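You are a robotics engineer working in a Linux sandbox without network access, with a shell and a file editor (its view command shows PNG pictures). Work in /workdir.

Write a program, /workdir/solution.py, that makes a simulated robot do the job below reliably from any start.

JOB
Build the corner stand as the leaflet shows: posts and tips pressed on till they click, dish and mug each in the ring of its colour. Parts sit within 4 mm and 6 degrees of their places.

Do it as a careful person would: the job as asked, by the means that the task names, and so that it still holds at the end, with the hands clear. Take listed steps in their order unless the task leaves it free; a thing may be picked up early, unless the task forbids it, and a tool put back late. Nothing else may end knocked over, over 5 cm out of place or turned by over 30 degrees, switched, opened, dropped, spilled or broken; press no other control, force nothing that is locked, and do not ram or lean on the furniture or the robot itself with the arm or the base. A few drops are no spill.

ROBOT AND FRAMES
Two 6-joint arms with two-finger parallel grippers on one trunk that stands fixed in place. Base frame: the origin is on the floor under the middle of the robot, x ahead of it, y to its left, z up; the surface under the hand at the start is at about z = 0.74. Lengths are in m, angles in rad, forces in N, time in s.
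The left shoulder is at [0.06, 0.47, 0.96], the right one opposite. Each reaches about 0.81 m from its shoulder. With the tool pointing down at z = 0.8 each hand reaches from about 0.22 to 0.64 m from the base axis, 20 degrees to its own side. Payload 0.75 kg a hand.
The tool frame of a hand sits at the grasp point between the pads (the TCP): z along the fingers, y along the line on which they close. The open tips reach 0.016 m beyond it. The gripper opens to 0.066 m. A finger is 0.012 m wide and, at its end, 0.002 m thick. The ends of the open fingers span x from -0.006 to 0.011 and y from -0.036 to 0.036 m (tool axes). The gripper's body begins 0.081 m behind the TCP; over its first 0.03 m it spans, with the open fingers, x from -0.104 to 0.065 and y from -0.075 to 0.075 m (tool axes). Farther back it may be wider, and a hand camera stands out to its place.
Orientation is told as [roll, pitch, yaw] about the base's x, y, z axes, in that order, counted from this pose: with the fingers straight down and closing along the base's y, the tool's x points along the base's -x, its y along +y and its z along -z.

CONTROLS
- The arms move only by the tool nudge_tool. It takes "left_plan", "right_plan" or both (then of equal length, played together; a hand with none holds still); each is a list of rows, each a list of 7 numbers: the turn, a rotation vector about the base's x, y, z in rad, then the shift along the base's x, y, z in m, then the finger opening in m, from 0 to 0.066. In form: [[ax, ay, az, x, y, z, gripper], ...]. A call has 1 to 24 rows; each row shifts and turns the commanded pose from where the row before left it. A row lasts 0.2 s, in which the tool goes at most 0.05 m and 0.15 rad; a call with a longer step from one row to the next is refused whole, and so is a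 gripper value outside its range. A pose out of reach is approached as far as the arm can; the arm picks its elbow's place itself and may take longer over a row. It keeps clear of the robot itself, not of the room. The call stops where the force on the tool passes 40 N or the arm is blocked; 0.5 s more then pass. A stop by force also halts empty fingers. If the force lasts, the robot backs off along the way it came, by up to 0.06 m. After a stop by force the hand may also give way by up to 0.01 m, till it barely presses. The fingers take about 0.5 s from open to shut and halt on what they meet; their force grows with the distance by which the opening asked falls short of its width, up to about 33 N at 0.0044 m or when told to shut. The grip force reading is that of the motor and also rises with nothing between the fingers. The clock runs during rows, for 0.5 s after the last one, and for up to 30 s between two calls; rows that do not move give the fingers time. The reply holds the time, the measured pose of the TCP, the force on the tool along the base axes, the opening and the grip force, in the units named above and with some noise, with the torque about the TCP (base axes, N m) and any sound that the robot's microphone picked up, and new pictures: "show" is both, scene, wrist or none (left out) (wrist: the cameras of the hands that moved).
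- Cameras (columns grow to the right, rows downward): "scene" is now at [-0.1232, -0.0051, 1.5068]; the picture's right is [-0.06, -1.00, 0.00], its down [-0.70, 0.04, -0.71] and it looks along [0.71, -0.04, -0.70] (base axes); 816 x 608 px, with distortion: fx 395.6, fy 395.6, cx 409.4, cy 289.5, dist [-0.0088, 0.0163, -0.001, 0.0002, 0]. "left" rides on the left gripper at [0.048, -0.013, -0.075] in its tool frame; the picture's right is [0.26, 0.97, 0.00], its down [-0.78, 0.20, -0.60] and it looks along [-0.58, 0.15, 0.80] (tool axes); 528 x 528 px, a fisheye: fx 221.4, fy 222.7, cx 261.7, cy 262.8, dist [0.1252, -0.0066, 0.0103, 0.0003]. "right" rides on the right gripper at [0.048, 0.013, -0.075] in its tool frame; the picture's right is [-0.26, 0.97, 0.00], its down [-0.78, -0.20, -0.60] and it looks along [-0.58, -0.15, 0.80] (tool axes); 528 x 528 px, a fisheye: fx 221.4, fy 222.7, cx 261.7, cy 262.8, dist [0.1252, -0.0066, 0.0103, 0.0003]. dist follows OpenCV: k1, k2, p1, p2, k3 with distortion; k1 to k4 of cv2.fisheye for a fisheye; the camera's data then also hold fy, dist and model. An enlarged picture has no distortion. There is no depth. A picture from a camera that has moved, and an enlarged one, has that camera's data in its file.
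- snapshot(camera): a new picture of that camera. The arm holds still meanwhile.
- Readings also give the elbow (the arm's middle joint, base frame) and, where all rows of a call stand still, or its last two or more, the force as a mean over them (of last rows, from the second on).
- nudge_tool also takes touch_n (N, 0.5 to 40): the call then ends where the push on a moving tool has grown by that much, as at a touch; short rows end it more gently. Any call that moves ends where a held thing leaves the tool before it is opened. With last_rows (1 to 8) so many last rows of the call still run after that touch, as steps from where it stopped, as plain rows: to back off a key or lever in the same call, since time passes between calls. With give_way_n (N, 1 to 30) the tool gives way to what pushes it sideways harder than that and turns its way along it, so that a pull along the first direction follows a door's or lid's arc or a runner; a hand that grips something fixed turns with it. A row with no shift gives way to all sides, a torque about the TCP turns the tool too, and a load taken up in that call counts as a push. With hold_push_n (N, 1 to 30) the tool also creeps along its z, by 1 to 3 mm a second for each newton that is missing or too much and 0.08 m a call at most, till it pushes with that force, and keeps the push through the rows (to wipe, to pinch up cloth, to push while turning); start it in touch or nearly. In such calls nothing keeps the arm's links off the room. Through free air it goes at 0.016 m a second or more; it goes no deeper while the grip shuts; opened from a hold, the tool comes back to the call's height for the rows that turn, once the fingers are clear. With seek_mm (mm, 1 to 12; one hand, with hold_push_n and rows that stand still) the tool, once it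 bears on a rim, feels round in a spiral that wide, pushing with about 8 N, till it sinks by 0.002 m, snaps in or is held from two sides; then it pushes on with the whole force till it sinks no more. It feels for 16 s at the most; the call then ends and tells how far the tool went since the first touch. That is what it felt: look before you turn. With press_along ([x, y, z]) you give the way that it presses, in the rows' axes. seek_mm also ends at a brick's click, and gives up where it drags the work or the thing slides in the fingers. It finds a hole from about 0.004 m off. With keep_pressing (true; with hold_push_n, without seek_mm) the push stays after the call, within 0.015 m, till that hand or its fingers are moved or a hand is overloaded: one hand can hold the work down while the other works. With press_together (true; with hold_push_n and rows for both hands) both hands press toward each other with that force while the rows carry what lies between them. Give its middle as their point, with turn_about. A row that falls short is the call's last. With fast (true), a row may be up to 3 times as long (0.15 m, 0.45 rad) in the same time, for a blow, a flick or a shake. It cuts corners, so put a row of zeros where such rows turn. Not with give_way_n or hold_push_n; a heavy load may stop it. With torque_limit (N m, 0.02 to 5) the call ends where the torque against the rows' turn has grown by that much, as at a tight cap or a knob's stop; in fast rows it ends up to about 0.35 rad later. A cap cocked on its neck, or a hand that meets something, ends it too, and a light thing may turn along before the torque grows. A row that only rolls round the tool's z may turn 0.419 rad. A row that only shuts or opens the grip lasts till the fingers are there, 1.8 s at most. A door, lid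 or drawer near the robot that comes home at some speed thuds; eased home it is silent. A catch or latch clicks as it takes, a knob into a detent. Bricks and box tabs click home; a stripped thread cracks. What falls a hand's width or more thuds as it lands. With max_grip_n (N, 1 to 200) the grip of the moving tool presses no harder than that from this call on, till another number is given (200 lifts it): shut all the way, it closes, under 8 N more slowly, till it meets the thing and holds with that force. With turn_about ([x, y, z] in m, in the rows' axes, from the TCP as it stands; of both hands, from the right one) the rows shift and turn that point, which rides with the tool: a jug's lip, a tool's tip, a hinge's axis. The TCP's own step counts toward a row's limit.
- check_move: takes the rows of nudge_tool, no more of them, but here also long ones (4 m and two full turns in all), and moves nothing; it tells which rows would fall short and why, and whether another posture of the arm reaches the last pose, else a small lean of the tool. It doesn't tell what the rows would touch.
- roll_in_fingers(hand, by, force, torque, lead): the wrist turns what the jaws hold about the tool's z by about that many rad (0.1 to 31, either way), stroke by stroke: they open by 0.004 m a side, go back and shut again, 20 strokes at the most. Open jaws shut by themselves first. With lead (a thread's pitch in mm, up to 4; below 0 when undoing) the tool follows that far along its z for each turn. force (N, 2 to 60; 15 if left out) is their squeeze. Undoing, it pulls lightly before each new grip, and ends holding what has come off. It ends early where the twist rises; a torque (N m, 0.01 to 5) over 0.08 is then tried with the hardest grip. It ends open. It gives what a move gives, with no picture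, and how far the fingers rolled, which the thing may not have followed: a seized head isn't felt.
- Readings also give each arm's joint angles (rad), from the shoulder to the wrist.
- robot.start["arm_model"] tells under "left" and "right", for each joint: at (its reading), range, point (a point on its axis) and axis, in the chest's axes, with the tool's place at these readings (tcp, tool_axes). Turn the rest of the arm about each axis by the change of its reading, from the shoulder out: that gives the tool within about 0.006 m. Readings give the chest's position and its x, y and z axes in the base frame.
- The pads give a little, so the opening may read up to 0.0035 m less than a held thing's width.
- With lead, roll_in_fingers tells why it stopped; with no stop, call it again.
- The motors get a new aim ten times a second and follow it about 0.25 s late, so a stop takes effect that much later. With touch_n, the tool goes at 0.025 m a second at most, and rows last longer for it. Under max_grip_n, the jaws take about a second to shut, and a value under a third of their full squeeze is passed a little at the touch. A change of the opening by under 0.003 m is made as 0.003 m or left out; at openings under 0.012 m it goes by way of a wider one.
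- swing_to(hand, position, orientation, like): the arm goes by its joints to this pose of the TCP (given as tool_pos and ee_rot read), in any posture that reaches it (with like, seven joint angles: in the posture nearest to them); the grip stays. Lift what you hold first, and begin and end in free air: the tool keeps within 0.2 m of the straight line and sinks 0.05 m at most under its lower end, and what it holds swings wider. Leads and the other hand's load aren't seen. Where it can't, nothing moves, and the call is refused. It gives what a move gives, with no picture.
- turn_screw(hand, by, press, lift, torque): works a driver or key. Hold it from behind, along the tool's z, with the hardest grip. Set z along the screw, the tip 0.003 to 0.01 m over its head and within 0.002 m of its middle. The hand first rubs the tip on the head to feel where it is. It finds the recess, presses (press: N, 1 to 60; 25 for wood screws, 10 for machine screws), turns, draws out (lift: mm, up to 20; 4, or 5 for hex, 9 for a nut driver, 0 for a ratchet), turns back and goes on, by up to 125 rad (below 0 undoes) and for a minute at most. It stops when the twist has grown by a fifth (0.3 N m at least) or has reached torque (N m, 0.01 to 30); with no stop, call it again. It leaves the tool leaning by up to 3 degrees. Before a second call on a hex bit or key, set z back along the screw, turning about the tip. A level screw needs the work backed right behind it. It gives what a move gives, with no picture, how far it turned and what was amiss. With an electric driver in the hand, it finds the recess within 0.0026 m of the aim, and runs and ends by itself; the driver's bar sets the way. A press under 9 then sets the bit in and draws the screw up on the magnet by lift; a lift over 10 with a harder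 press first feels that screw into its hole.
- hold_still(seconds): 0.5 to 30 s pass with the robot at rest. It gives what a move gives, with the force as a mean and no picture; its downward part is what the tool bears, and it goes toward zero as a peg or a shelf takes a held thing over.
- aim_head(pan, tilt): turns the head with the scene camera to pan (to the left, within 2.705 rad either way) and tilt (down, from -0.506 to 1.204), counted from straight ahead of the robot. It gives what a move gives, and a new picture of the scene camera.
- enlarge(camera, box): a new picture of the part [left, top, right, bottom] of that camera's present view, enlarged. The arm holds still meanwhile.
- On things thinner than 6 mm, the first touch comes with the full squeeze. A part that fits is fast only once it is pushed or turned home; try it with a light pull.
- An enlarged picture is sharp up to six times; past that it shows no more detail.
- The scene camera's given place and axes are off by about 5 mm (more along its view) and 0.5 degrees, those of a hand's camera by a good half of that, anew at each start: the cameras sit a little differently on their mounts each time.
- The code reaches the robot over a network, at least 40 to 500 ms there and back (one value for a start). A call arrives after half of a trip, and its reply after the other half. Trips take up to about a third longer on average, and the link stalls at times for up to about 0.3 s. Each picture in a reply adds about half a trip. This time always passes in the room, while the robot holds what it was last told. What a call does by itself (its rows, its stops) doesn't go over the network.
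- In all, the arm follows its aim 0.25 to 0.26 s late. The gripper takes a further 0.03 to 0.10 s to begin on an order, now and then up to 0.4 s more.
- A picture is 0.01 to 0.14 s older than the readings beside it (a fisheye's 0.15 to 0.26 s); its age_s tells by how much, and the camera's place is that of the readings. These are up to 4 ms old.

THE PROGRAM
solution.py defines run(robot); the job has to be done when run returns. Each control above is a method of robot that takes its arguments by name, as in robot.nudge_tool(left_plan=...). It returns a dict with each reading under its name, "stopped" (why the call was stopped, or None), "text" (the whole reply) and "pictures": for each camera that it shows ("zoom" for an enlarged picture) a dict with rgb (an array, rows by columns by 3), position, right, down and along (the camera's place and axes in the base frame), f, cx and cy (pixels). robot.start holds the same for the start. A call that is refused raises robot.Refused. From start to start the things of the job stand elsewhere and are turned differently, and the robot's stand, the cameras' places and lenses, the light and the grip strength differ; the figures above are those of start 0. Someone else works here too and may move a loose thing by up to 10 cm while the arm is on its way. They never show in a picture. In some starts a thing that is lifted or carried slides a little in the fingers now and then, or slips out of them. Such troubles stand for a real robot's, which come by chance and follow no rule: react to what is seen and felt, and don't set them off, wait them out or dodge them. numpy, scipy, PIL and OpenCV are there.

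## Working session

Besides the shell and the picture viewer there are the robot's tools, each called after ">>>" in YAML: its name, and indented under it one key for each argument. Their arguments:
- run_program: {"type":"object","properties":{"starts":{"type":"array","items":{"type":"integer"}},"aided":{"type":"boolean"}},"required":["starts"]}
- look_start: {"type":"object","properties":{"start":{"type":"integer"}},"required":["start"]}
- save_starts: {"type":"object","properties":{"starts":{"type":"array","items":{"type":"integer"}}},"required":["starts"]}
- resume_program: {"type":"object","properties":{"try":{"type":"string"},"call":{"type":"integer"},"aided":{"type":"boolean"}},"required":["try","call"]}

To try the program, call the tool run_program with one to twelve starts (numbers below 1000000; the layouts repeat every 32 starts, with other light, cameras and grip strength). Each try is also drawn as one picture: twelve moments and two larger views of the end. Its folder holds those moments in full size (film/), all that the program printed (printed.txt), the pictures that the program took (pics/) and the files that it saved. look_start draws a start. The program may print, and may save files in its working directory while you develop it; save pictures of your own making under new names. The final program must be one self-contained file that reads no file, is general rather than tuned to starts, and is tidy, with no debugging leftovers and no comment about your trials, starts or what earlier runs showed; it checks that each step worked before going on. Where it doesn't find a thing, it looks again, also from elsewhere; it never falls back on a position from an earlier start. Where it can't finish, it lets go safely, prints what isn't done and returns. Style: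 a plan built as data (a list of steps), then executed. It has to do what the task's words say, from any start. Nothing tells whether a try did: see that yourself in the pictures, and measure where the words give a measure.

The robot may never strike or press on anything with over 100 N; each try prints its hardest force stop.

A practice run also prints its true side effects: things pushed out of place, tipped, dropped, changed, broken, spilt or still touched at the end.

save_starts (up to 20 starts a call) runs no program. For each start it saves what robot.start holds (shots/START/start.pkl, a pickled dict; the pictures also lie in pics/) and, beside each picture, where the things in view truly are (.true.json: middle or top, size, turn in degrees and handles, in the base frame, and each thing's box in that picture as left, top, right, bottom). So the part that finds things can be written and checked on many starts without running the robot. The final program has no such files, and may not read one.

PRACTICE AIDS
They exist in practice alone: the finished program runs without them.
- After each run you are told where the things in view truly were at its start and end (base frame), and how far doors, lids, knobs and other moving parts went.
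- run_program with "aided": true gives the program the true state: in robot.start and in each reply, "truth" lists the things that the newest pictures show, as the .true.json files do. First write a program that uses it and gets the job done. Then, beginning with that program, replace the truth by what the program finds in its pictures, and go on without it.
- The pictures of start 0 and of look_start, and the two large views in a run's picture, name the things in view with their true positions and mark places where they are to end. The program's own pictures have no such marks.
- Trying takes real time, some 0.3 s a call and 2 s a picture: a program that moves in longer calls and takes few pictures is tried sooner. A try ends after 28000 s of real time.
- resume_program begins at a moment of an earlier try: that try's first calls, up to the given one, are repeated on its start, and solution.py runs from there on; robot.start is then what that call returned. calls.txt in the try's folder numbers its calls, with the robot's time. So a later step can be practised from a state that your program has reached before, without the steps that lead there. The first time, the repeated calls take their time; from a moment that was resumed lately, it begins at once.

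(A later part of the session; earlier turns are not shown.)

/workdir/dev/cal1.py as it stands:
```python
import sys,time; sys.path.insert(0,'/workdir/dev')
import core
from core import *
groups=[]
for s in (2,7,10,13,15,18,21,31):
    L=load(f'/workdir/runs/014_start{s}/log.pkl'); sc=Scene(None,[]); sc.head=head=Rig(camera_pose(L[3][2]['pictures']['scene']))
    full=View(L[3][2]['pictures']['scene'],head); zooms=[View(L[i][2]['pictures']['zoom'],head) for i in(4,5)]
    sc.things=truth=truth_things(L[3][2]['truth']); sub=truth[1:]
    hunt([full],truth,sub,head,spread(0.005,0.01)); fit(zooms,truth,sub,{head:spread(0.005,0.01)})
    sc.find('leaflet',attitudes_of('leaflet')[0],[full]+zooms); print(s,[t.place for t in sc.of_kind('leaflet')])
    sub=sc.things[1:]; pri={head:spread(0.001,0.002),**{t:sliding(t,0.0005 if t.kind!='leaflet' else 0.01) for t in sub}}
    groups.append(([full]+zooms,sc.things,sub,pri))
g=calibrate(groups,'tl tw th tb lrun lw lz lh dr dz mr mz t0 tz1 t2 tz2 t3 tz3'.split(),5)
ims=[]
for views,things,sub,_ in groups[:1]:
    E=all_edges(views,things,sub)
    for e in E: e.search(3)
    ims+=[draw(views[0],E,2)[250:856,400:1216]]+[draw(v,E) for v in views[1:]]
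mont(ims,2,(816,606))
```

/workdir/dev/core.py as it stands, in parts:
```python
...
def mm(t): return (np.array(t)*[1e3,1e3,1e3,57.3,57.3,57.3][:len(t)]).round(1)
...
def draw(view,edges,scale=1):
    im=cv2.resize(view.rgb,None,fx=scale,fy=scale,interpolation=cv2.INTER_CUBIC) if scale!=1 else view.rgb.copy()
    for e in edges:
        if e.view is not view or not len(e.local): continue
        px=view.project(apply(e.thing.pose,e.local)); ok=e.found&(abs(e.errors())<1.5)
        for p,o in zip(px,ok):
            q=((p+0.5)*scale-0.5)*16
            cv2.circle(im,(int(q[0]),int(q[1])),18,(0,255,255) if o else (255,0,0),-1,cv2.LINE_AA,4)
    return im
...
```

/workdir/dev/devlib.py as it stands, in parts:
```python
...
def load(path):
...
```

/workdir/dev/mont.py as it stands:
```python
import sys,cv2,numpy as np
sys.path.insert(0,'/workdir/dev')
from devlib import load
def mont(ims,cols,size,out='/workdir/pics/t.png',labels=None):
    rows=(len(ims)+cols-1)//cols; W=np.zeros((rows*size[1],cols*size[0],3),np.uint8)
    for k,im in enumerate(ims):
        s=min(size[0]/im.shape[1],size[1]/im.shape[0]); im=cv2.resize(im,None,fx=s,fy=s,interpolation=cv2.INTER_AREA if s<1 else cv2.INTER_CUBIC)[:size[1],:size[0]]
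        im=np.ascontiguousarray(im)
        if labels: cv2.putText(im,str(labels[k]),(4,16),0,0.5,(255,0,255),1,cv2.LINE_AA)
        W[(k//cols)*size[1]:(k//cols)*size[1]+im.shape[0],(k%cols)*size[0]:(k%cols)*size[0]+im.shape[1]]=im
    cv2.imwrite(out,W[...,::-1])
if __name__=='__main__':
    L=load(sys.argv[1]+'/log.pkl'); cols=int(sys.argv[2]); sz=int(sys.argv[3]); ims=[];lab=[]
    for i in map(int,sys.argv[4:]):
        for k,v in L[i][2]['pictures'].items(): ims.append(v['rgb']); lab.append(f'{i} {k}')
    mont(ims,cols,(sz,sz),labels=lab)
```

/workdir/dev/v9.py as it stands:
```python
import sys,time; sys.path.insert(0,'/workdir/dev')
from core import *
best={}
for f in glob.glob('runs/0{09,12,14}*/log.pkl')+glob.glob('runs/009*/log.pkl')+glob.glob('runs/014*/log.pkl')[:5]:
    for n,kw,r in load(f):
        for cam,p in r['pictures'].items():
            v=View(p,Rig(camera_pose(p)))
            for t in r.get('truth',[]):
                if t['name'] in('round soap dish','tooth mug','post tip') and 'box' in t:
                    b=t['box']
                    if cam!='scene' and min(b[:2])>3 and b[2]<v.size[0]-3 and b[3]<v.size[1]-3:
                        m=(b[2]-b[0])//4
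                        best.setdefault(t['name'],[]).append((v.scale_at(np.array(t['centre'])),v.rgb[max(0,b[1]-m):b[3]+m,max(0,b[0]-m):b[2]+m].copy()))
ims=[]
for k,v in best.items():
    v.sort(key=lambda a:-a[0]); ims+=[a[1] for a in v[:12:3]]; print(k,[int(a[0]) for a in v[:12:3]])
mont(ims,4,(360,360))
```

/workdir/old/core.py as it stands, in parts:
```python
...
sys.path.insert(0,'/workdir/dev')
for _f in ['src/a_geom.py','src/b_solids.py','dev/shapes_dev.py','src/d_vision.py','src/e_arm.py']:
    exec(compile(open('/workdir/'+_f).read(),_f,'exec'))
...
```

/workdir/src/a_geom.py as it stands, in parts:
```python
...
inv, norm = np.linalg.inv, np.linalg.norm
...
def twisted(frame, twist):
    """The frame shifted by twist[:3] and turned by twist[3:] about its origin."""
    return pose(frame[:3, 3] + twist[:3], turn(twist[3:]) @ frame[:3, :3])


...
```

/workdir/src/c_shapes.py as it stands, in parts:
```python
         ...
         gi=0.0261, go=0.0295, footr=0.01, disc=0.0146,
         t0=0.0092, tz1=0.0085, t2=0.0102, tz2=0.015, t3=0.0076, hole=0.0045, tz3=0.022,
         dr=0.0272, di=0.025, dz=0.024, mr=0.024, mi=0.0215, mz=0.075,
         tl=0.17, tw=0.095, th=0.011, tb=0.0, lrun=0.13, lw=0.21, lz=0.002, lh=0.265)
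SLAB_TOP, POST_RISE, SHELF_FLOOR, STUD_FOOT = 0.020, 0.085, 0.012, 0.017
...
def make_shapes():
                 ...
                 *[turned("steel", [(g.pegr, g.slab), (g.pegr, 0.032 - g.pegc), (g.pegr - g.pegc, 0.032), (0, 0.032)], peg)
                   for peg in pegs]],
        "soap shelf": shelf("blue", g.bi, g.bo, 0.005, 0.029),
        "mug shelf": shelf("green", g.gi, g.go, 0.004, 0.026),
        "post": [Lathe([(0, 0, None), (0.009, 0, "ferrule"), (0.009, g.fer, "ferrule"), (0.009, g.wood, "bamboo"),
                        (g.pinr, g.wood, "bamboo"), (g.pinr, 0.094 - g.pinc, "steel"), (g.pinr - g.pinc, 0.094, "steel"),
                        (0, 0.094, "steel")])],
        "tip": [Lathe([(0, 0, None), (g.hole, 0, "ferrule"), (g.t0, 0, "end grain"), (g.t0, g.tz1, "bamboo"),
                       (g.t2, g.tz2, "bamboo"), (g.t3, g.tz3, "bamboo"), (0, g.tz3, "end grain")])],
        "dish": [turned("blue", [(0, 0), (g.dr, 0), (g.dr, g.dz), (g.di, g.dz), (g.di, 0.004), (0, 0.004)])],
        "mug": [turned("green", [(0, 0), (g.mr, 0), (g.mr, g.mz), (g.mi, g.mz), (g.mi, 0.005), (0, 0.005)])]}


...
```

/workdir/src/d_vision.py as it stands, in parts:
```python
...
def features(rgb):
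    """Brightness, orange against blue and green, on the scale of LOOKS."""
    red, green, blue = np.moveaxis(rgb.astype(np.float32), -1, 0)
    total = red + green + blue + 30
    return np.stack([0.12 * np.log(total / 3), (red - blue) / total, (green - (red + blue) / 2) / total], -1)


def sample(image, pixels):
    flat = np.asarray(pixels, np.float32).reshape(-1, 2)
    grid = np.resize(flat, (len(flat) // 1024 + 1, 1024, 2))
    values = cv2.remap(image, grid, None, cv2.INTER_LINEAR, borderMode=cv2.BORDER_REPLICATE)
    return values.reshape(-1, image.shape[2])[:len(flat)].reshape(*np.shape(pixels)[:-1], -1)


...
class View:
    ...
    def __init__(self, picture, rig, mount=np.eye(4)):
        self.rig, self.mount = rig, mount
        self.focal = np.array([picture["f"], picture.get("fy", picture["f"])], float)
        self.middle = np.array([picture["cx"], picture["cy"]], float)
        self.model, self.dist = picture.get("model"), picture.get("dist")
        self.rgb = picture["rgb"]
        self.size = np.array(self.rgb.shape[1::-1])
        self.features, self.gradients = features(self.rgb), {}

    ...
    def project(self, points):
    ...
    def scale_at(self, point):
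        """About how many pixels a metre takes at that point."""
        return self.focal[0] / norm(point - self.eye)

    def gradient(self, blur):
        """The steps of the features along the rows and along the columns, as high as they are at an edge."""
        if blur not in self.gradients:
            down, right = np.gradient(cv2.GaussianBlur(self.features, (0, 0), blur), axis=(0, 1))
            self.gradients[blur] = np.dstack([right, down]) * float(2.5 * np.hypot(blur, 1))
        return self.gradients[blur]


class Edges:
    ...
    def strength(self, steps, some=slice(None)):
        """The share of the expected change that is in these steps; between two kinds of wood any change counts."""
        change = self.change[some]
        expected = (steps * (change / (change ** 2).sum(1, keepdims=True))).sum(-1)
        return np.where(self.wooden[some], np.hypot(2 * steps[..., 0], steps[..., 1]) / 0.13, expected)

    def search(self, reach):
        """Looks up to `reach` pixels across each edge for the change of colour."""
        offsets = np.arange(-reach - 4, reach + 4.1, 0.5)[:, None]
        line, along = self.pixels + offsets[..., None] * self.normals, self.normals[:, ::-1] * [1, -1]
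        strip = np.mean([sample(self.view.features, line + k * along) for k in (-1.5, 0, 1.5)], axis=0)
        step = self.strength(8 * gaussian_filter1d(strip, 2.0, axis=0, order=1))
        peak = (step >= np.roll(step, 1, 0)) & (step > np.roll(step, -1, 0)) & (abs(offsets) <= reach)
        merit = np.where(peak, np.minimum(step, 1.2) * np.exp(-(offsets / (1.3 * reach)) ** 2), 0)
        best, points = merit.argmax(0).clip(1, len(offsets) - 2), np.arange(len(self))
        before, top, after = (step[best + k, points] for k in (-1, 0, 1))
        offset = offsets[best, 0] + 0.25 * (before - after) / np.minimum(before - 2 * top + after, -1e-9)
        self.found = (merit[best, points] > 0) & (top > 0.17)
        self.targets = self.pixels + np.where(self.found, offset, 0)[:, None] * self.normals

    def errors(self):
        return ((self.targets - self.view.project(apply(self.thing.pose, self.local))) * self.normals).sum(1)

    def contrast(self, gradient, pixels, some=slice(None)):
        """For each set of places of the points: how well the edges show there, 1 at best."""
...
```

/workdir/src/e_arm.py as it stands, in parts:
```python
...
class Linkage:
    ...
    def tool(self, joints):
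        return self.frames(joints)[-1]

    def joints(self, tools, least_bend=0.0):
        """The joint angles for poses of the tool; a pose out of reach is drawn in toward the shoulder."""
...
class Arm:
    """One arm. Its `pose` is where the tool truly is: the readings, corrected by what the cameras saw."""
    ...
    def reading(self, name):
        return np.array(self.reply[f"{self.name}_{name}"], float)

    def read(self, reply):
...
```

View /workdir/pics/t.png

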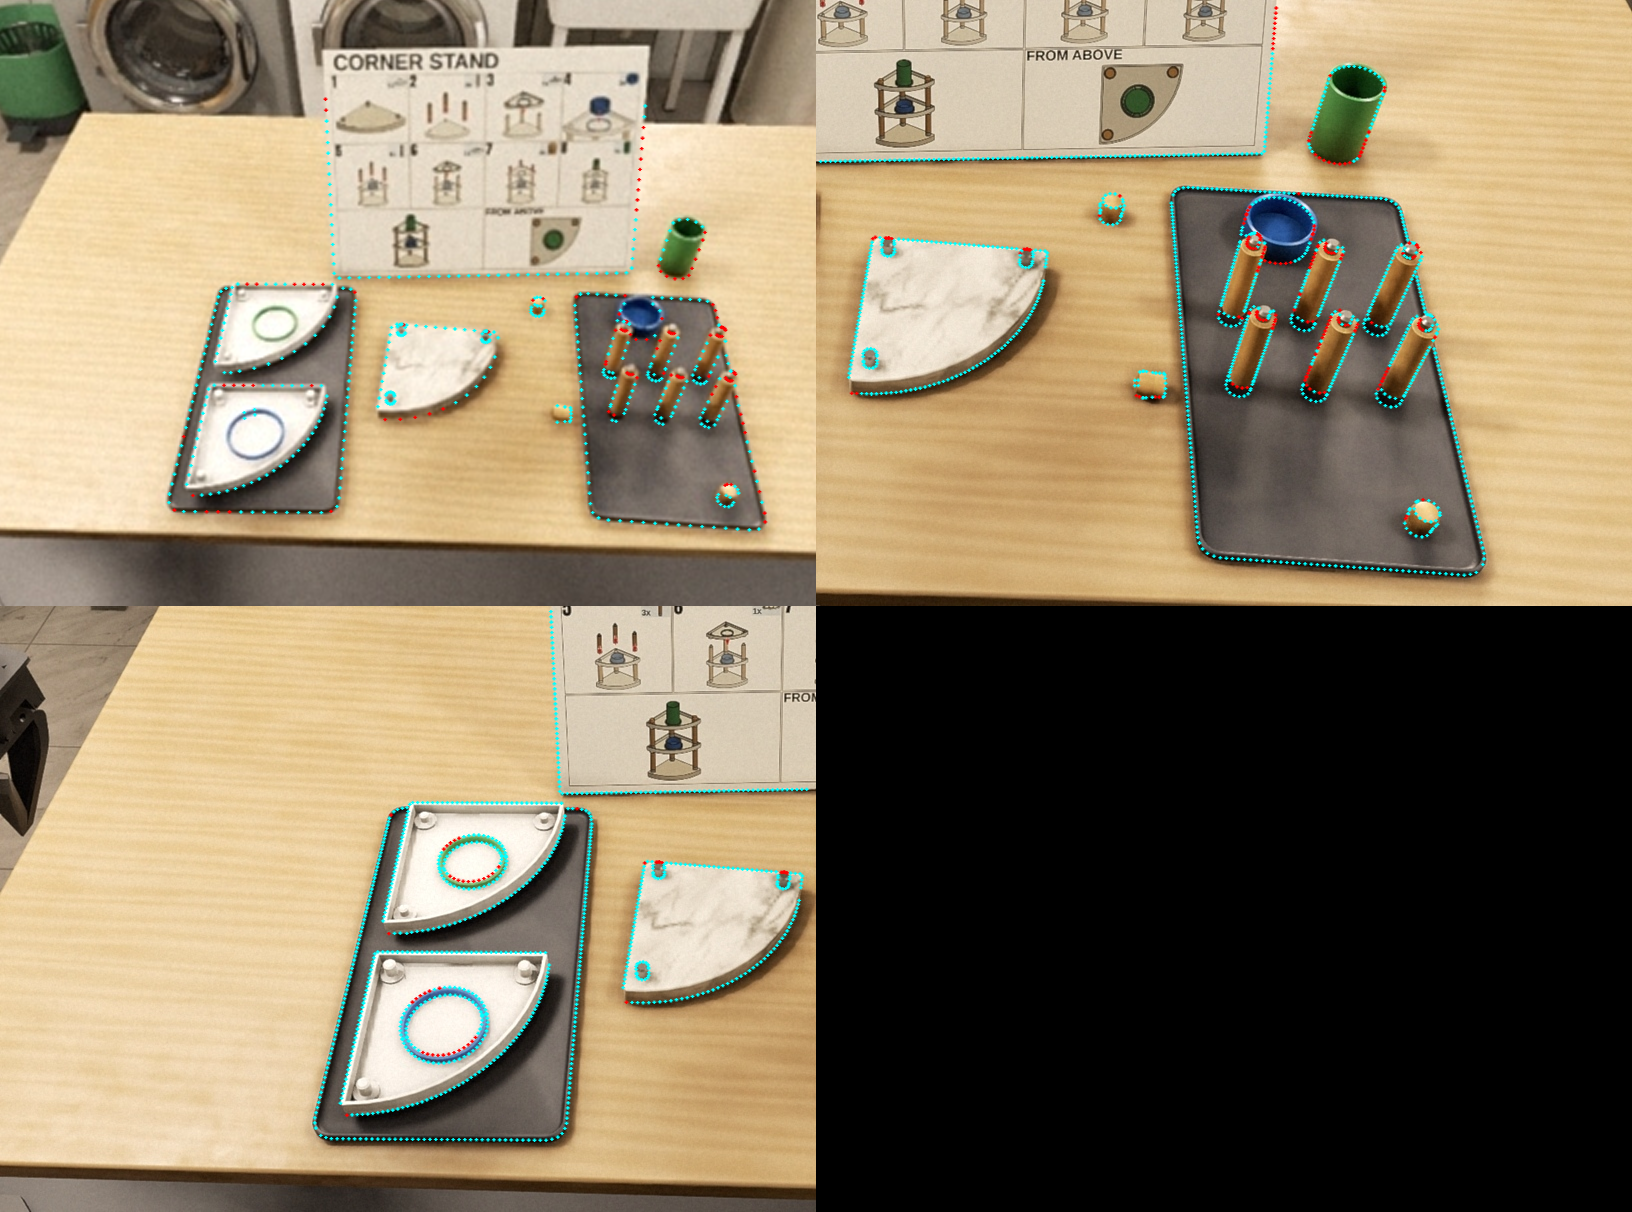

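```bash
cd /workdir && rm pics/t.png; python3 - <<'E'
s=open('dev/v9.py').read()
s=s.replace(" and 'box' in t:",":").replace("b=t['box']","u=v.project(np.array(t['centre'])); w=v.scale_at(np.array(t['centre']))*max(t['size'])*0.7; b=np.r_[u-w,u+w].astype(int)")
open('dev/v9.py','w').write(s)
E
python3 dev/v9.py
```

```text
round soap dish [2232, 2220, 2211, 1227]
tooth mug [2444, 2227, 1249, 1144]
post tip [2661, 2504, 2419, 1457]
```

View /workdir/pics/t.png

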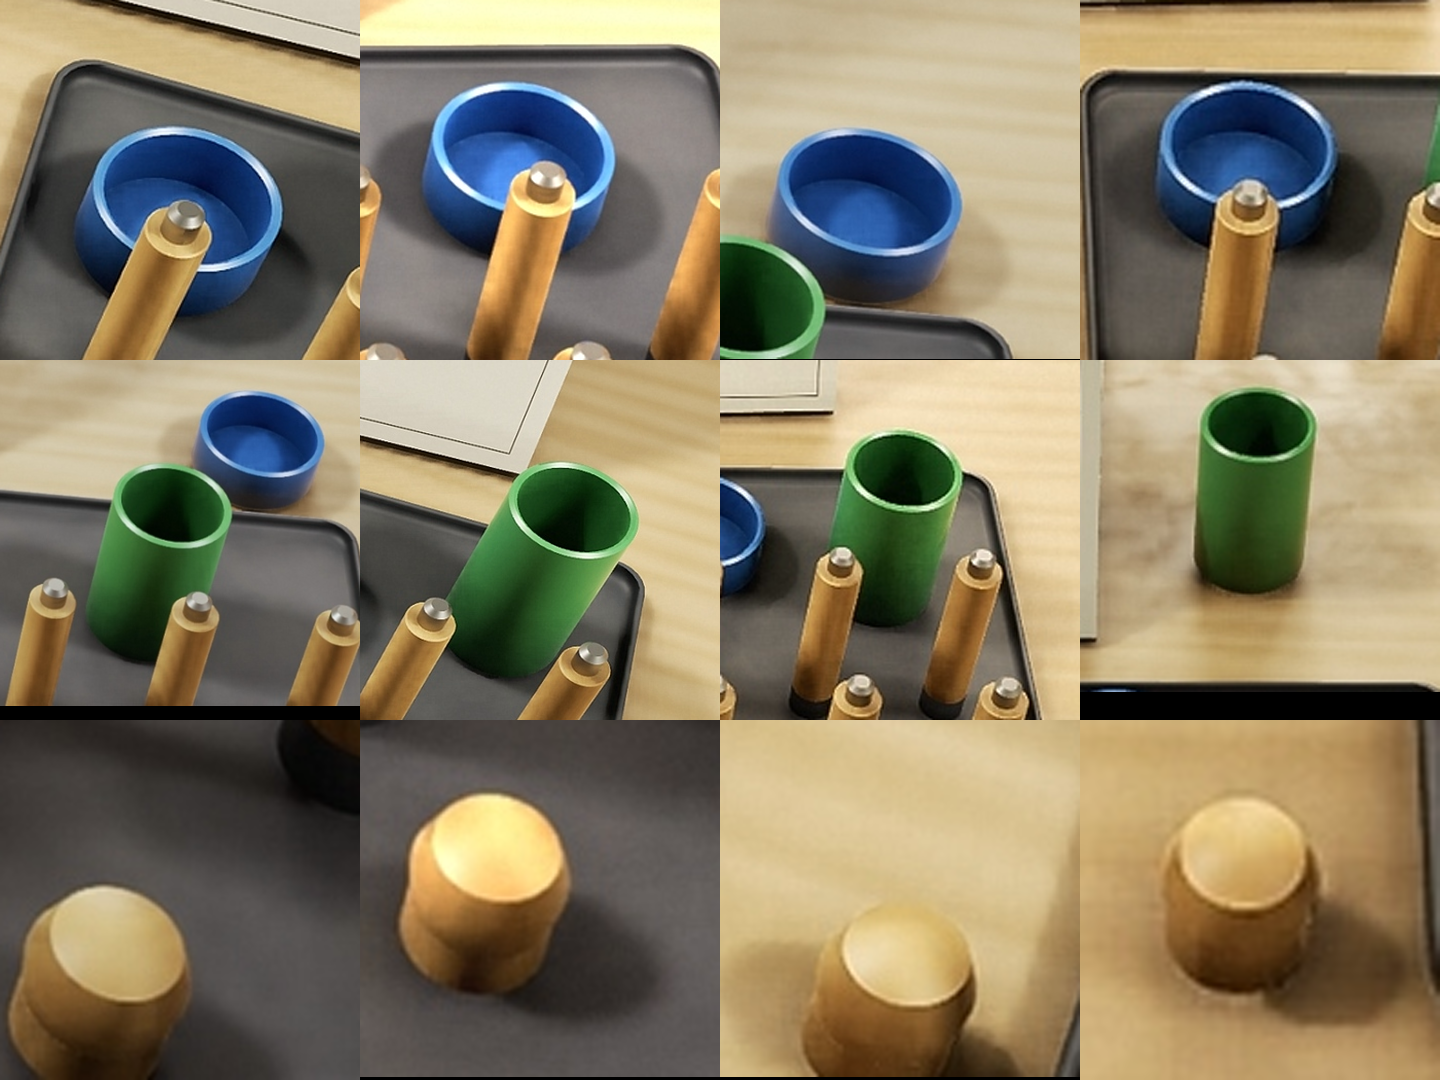

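```bash
cd /workdir && python3 - <<'E'
s=open('src/d_vision.py').read()
old=s[s.index("        offsets = np.arange(-reach - 4"):s.index("    def errors(self)")]
new='''        offsets = np.arange(-reach - 4, reach + 4.1, 0.5)[:, None]
        line, along = self.pixels + offsets[..., None] * self.normals, self.normals[:, ::-1] * [1, -1]
        strip = np.mean([sample(self.view.rgb, line + k * along) for k in (-1.5, 0, 1.5)], axis=0)
        step = self.strength(8 * gaussian_filter1d(features(strip), 2.0, axis=0, order=1))
        peak = (step >= np.roll(step, 1, 0)) & (step > np.roll(step, -1, 0)) & (abs(offsets) <= reach)
        merit = np.where(peak, np.minimum(step, 1.2) * np.exp(-(offsets / (1.3 * reach)) ** 2), 0)
        best, points = merit.argmax(0), np.arange(len(self))
        self.found = (merit[best, points] > 0) & (step[best, points] > 0.17)
        # The features tell which edge it is, but lean toward its dark side: the plain colours tell where it lies.
        slope = norm(gaussian_filter1d(strip, 1.5, axis=0, order=1), axis=-1)
        best = np.where(abs(offsets - offsets[best, 0]) <= 1.5, slope, 0).argmax(0).clip(1, len(offsets) - 2)
        before, top, after = (slope[best + k, points] for k in (-1, 0, 1))
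        offset = offsets[best, 0] + 0.25 * np.clip((before - after) / np.minimum(before - 2 * top + after, -1e-9), -1, 1)
        self.targets = self.pixels + np.where(self.found, offset, 0)[:, None] * self.normals

'''
s=s.replace(old,new)
s=s.replace('self.rgb = picture["rgb"]','self.rgb = picture["rgb"].astype(np.float32)').replace("np.moveaxis(rgb.astype(np.float32), -1, 0)","np.moveaxis(rgb, -1, 0)")
s=s.replace("self.features, self.gradients = features(self.rgb), {}","self.gradients = {}").replace("cv2.GaussianBlur(self.features, (0, 0), blur)","features(cv2.GaussianBlur(self.rgb, (0, 0), blur))" if 0 else "cv2.GaussianBlur(features(self.rgb), (0, 0), blur)")
open('src/d_vision.py','w').write(s)
s=open('dev/core.py').read()
s=s.replace("im=cv2.resize(view.rgb,None,fx=scale,fy=scale,interpolation=cv2.INTER_CUBIC) if scale!=1 else view.rgb.copy()","im=view.rgb.astype(np.uint8); im=cv2.resize(im,None,fx=scale,fy=scale,interpolation=cv2.INTER_CUBIC) if scale!=1 else im")
open('dev/core.py','w').write(s)
s=open('src/c_shapes.py').read()
s=s.replace('(g.t3, g.tz3, "bamboo"), (0, g.tz3, "end grain")','(g.t3, g.tz3, "bamboo"), (0, 0.022, "end grain")').replace("tz3=0.022","tz3=0.02").replace("t3=0.0076","t3=0.0082")
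s=s.replace('[(0, 0), (g.dr, 0), (g.dr, g.dz), (g.di, g.dz), (g.di, 0.004), (0, 0.004)]','[(0, g.d0), (g.dr, g.d0), (g.dr, g.dz), (g.di, g.dz), (g.di, 0.004), (0, 0.004)]')
s=s.replace('[(0, 0), (g.mr, 0), (g.mr, g.mz), (g.mi, g.mz), (g.mi, 0.005), (0, 0.005)]','[(0, g.m0), (g.mr, g.m0), (g.mr, g.mz), (g.mi, g.mz), (g.mi, 0.005), (0, 0.005)]')
s=s.replace("dz=0.024,","dz=0.0235, d0=0.001, m0=0.001,").replace("mz=0.075","mz=0.0745").replace("th=0.011, tb=0.0, lrun=0.13, lw=0.21, lz=0.002, lh=0.265","th=0.009, tb=0.002, lrun=0.147, lw=0.21, lz=0.003, lh=0.265")
open('src/c_shapes.py','w').write(s)
s=open('dev/cal1.py').read()
s=s.replace("'tl tw th tb lrun lw lz lh dr dz mr mz t0 tz1 t2 tz2 t3 tz3'","'tl tw th tb lrun dr dz d0 mr mz m0 t0 tz1 t2 tz2 t3 tz3 R feet slab pegr sin s0 st bi bo gi go fer wood pinr'").replace("ims=[]","sys.exit()\nims=[]")
open('dev/cal1.py','w').write(s)
E
time python3 dev/cal1.py | tail -4
```

```text
2 20304 17225 mean err 0.423
3 20944 17900 mean err 0.393
4 21889 18652 mean err 0.385
tl=172.18(0.07) tw=94.88(0.03) th=6.54(0.18) tb=6.30(0.19) lrun=137.85(1.18) dr=27.83(0.08) dz=20.80(0.28) d0=3.11(0.31) mr=23.35(0.06) mz=72.74(0.24) m0=1.72(0.26) t0=8.90(0.06) tz1=5.55(0.59) t2=9.85(0.07) tz2=14.50(0.26) t3=7.82(0.05) tz3=19.35(0.14) R=140.17(0.08) feet=3.05(0.19) slab=18.86(0.12) pegr=4.68(0.04) sin=-0.23(0.10) s0=9.51(0.18) st=24.30(0.16) bi=30.07(0.05) bo=33.38(0.04) gi=26.24(0.07) go=29.22(0.06) fer=11.79(0.12) wood=84.60(0.12) pinr=3.79(0.05)
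real	1m26.048s
user	1m35.404s
sys	0m0.729s
```

```bash
cd /workdir && python3 - <<'E'
import sys; sys.path.insert(0,'/workdir/dev')
from core import *
L=load('/workdir/runs/012_start0/log.pkl')
class R: start=L[0][2]
a=Arm(R,'right'); cmd=a.linkage.tool(a.joints); prev=a.joints
for i,(n,kw,r) in enumerate(L):
    if n=='nudge_tool' and 'right_plan' in kw:
        rows=np.array(kw['right_plan'])
        for row in rows: cmd=twisted(cmd,np.r_[row[3:6],row[:3]])
        a.read(r); q=a.linkage.joints(cmd)
        if 114<r['time']<139: print(i,r['time'],len(rows),'cmd',mm(rows[:,3:6].sum(0)),'lag',mm(cmd[:3,3]-a.reading('tool_pos')),'z %.1f'%(r['right_tool_pos'][2]*1e3),'dq',((q-a.joints)*1e3).round().astype(int),'mv',((a.joints-prev)*1e3).round().astype(int),'F',r['right_ft_force'])
        prev=a.joints
print(a.joints)
E
```

```text
111 115.1 3 cmd [ 4.6 -2.5 -9.2] lag [0.5 1.1 1.1] z 850.9 dq [ 2  3 -9 -4  5  3] mv [-15  18   4  16 -13  -2] F [-0.9, -1.6, 0.7]
112 116.3 3 cmd [-1.2  1.9  0.2] lag [-1.6  2.3  1.5] z 850.7 dq [ 6  2 -9 -4  6  2] mv [ 1  1  0 -4 -6  1] F [1.0, 1.5, 1.3]
113 117.5 3 cmd [-2.5  0.1 -0.3] lag [-1.7  3.3  2.7] z 849.2 dq [  6   1 -10  -3   3   0] mv [ 1  2  1  4  9 -2] F [-3.6, -5.4, -1.0]
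114 118.6 3 cmd [ 2.   3.1 15. ] lag [ 0.3  3.8 16.2] z 850.8 dq [  3 -26  -2   0  -2   1] mv [  5   2  -8 -10  -1   4] F [2.8, 2.6, -0.9]
115 119.8 3 cmd [-0.5 -2.4 -0.4] lag [ 1.3  1.3 15.6] z 850.9 dq [  0 -24  -5  -2  10   1] mv [-1 -2  3 10  0 -3] F [2.8, 4.5, -1.5]
116 121.0 3 cmd [ 1.4 -0.5  1.7] lag [ 1.6  1.7 17. ] z 851.2 dq [  2 -28  -3  -9   6   8] mv [-3  1 -2  1  4 -3] F [2.8, 4.2, -1.6]
120 122.6 3 cmd [ -1.9   0.6 -19. ] lag [-2.   0.9 -1.8] z 851.0 dq [  7   4  -2 -12   2   9] mv [  0   1   0  -3 -11  -3] F [-0.7, -0.4, 2.1]
121 123.8 3 cmd [-1.3 -1.2 -2.6] lag [-0.8  0.9 -0.1] z 846.7 dq [  3   5 -10  -4   9   2] mv [  6   3   8 -10  -1   9] F [0.6, 0.4, 1.1]
122 124.9 3 cmd [2.1 1.2 0.5] lag [1.2 1.9 1.9] z 845.2 dq [-1  1 -7  2 -3 -4] mv [ 0  4 -3  0  1  0] F [-1.7, -3.1, 1.0]
123 126.1 3 cmd [0.4 0.1 0.1] lag [1.7 1.1 2.7] z 844.4 dq [-1  0 -8 -1  2  5] mv [ -1   1   2   6  -7 -12] F [0.1, 0.2, 1.0]
124 127.3 3 cmd [ 0.7 -0.   0.1] lag [2.1 1.2 2.9] z 844.3 dq [-1 -1 -8 -2  0 10] mv [-1  0 -1  2  0  1] F [-2.7, -3.1, 0.2]
125 128.4 3 cmd [ 0.9 -0.6  0. ] lag [1.4 1.  3.9] z 843.3 dq [ 1 -6 -1 -6 -3 10] mv [-3  5 -6  0  3  2] F [-2.6, -5.2, 0.1]
126 129.9 4 cmd [-3.4 -3.  -5.4] lag [-0.3  0.7 12.3] z 829.5 dq [  3 -26   8  -6   2   7] mv [ -1 -17  85   3 -97   1] F [3.7, 4.9, 1.0]
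127 131.3 4 cmd [ -0.6  -0.9 -15.6] lag [-1.7 -1.7 -3.2] z 829.3 dq [ 2  4  2 -4  6  4] mv [  1  -9  22  -2 -36   2] F [1.4, 2.7, 9.1]
128 132.7 4 cmd [-0.6 -1.  -2.1] lag [-2.2 -2.7 -5.2] z 829.3 dq [ 2  7  1 -4 11  3] mv [ 0 -2  3  0 -4  0] F [2.2, 2.9, 9.8]
129 134.1 4 cmd [-0.5 -1.  -1.9] lag [-2.4 -3.2 -7.3] z 829.4 dq [ 1  9  4 -1  8  2] mv [ 1  0 -2 -3  5  1] F [0.8, 1.9, 7.1]
133 136.0 4 cmd [-1.1 -1.8 -1.8] lag [-2.7 -3.8 -8.8] z 829.1 dq [ 2 14  0 -4 15  4] mv [-1 -3  6  2  0 -1] F [-0.4, 1.0, 9.4]
134 137.3 4 cmd [-1.  -1.9 -3.9] lag [ -3.4  -4.7 -12.3] z 828.7 dq [ 2 18  2 -5 13  4] mv [-1  0  0  0  5 -1] F [-0.7, 0.0, 9.7]
135 138.7 4 cmd [-1.5 -2.8 -5.9] lag [ -4.   -7.8 -17.2] z 827.7 dq [ 0 24  7 -5 17  3] mv [ 2  1  1 -2  0  1] F [1.3, 2.3, 11.7]
[ 1.0007 -0.658   0.7626 -0.0065  1.2061 -0.0086]
```

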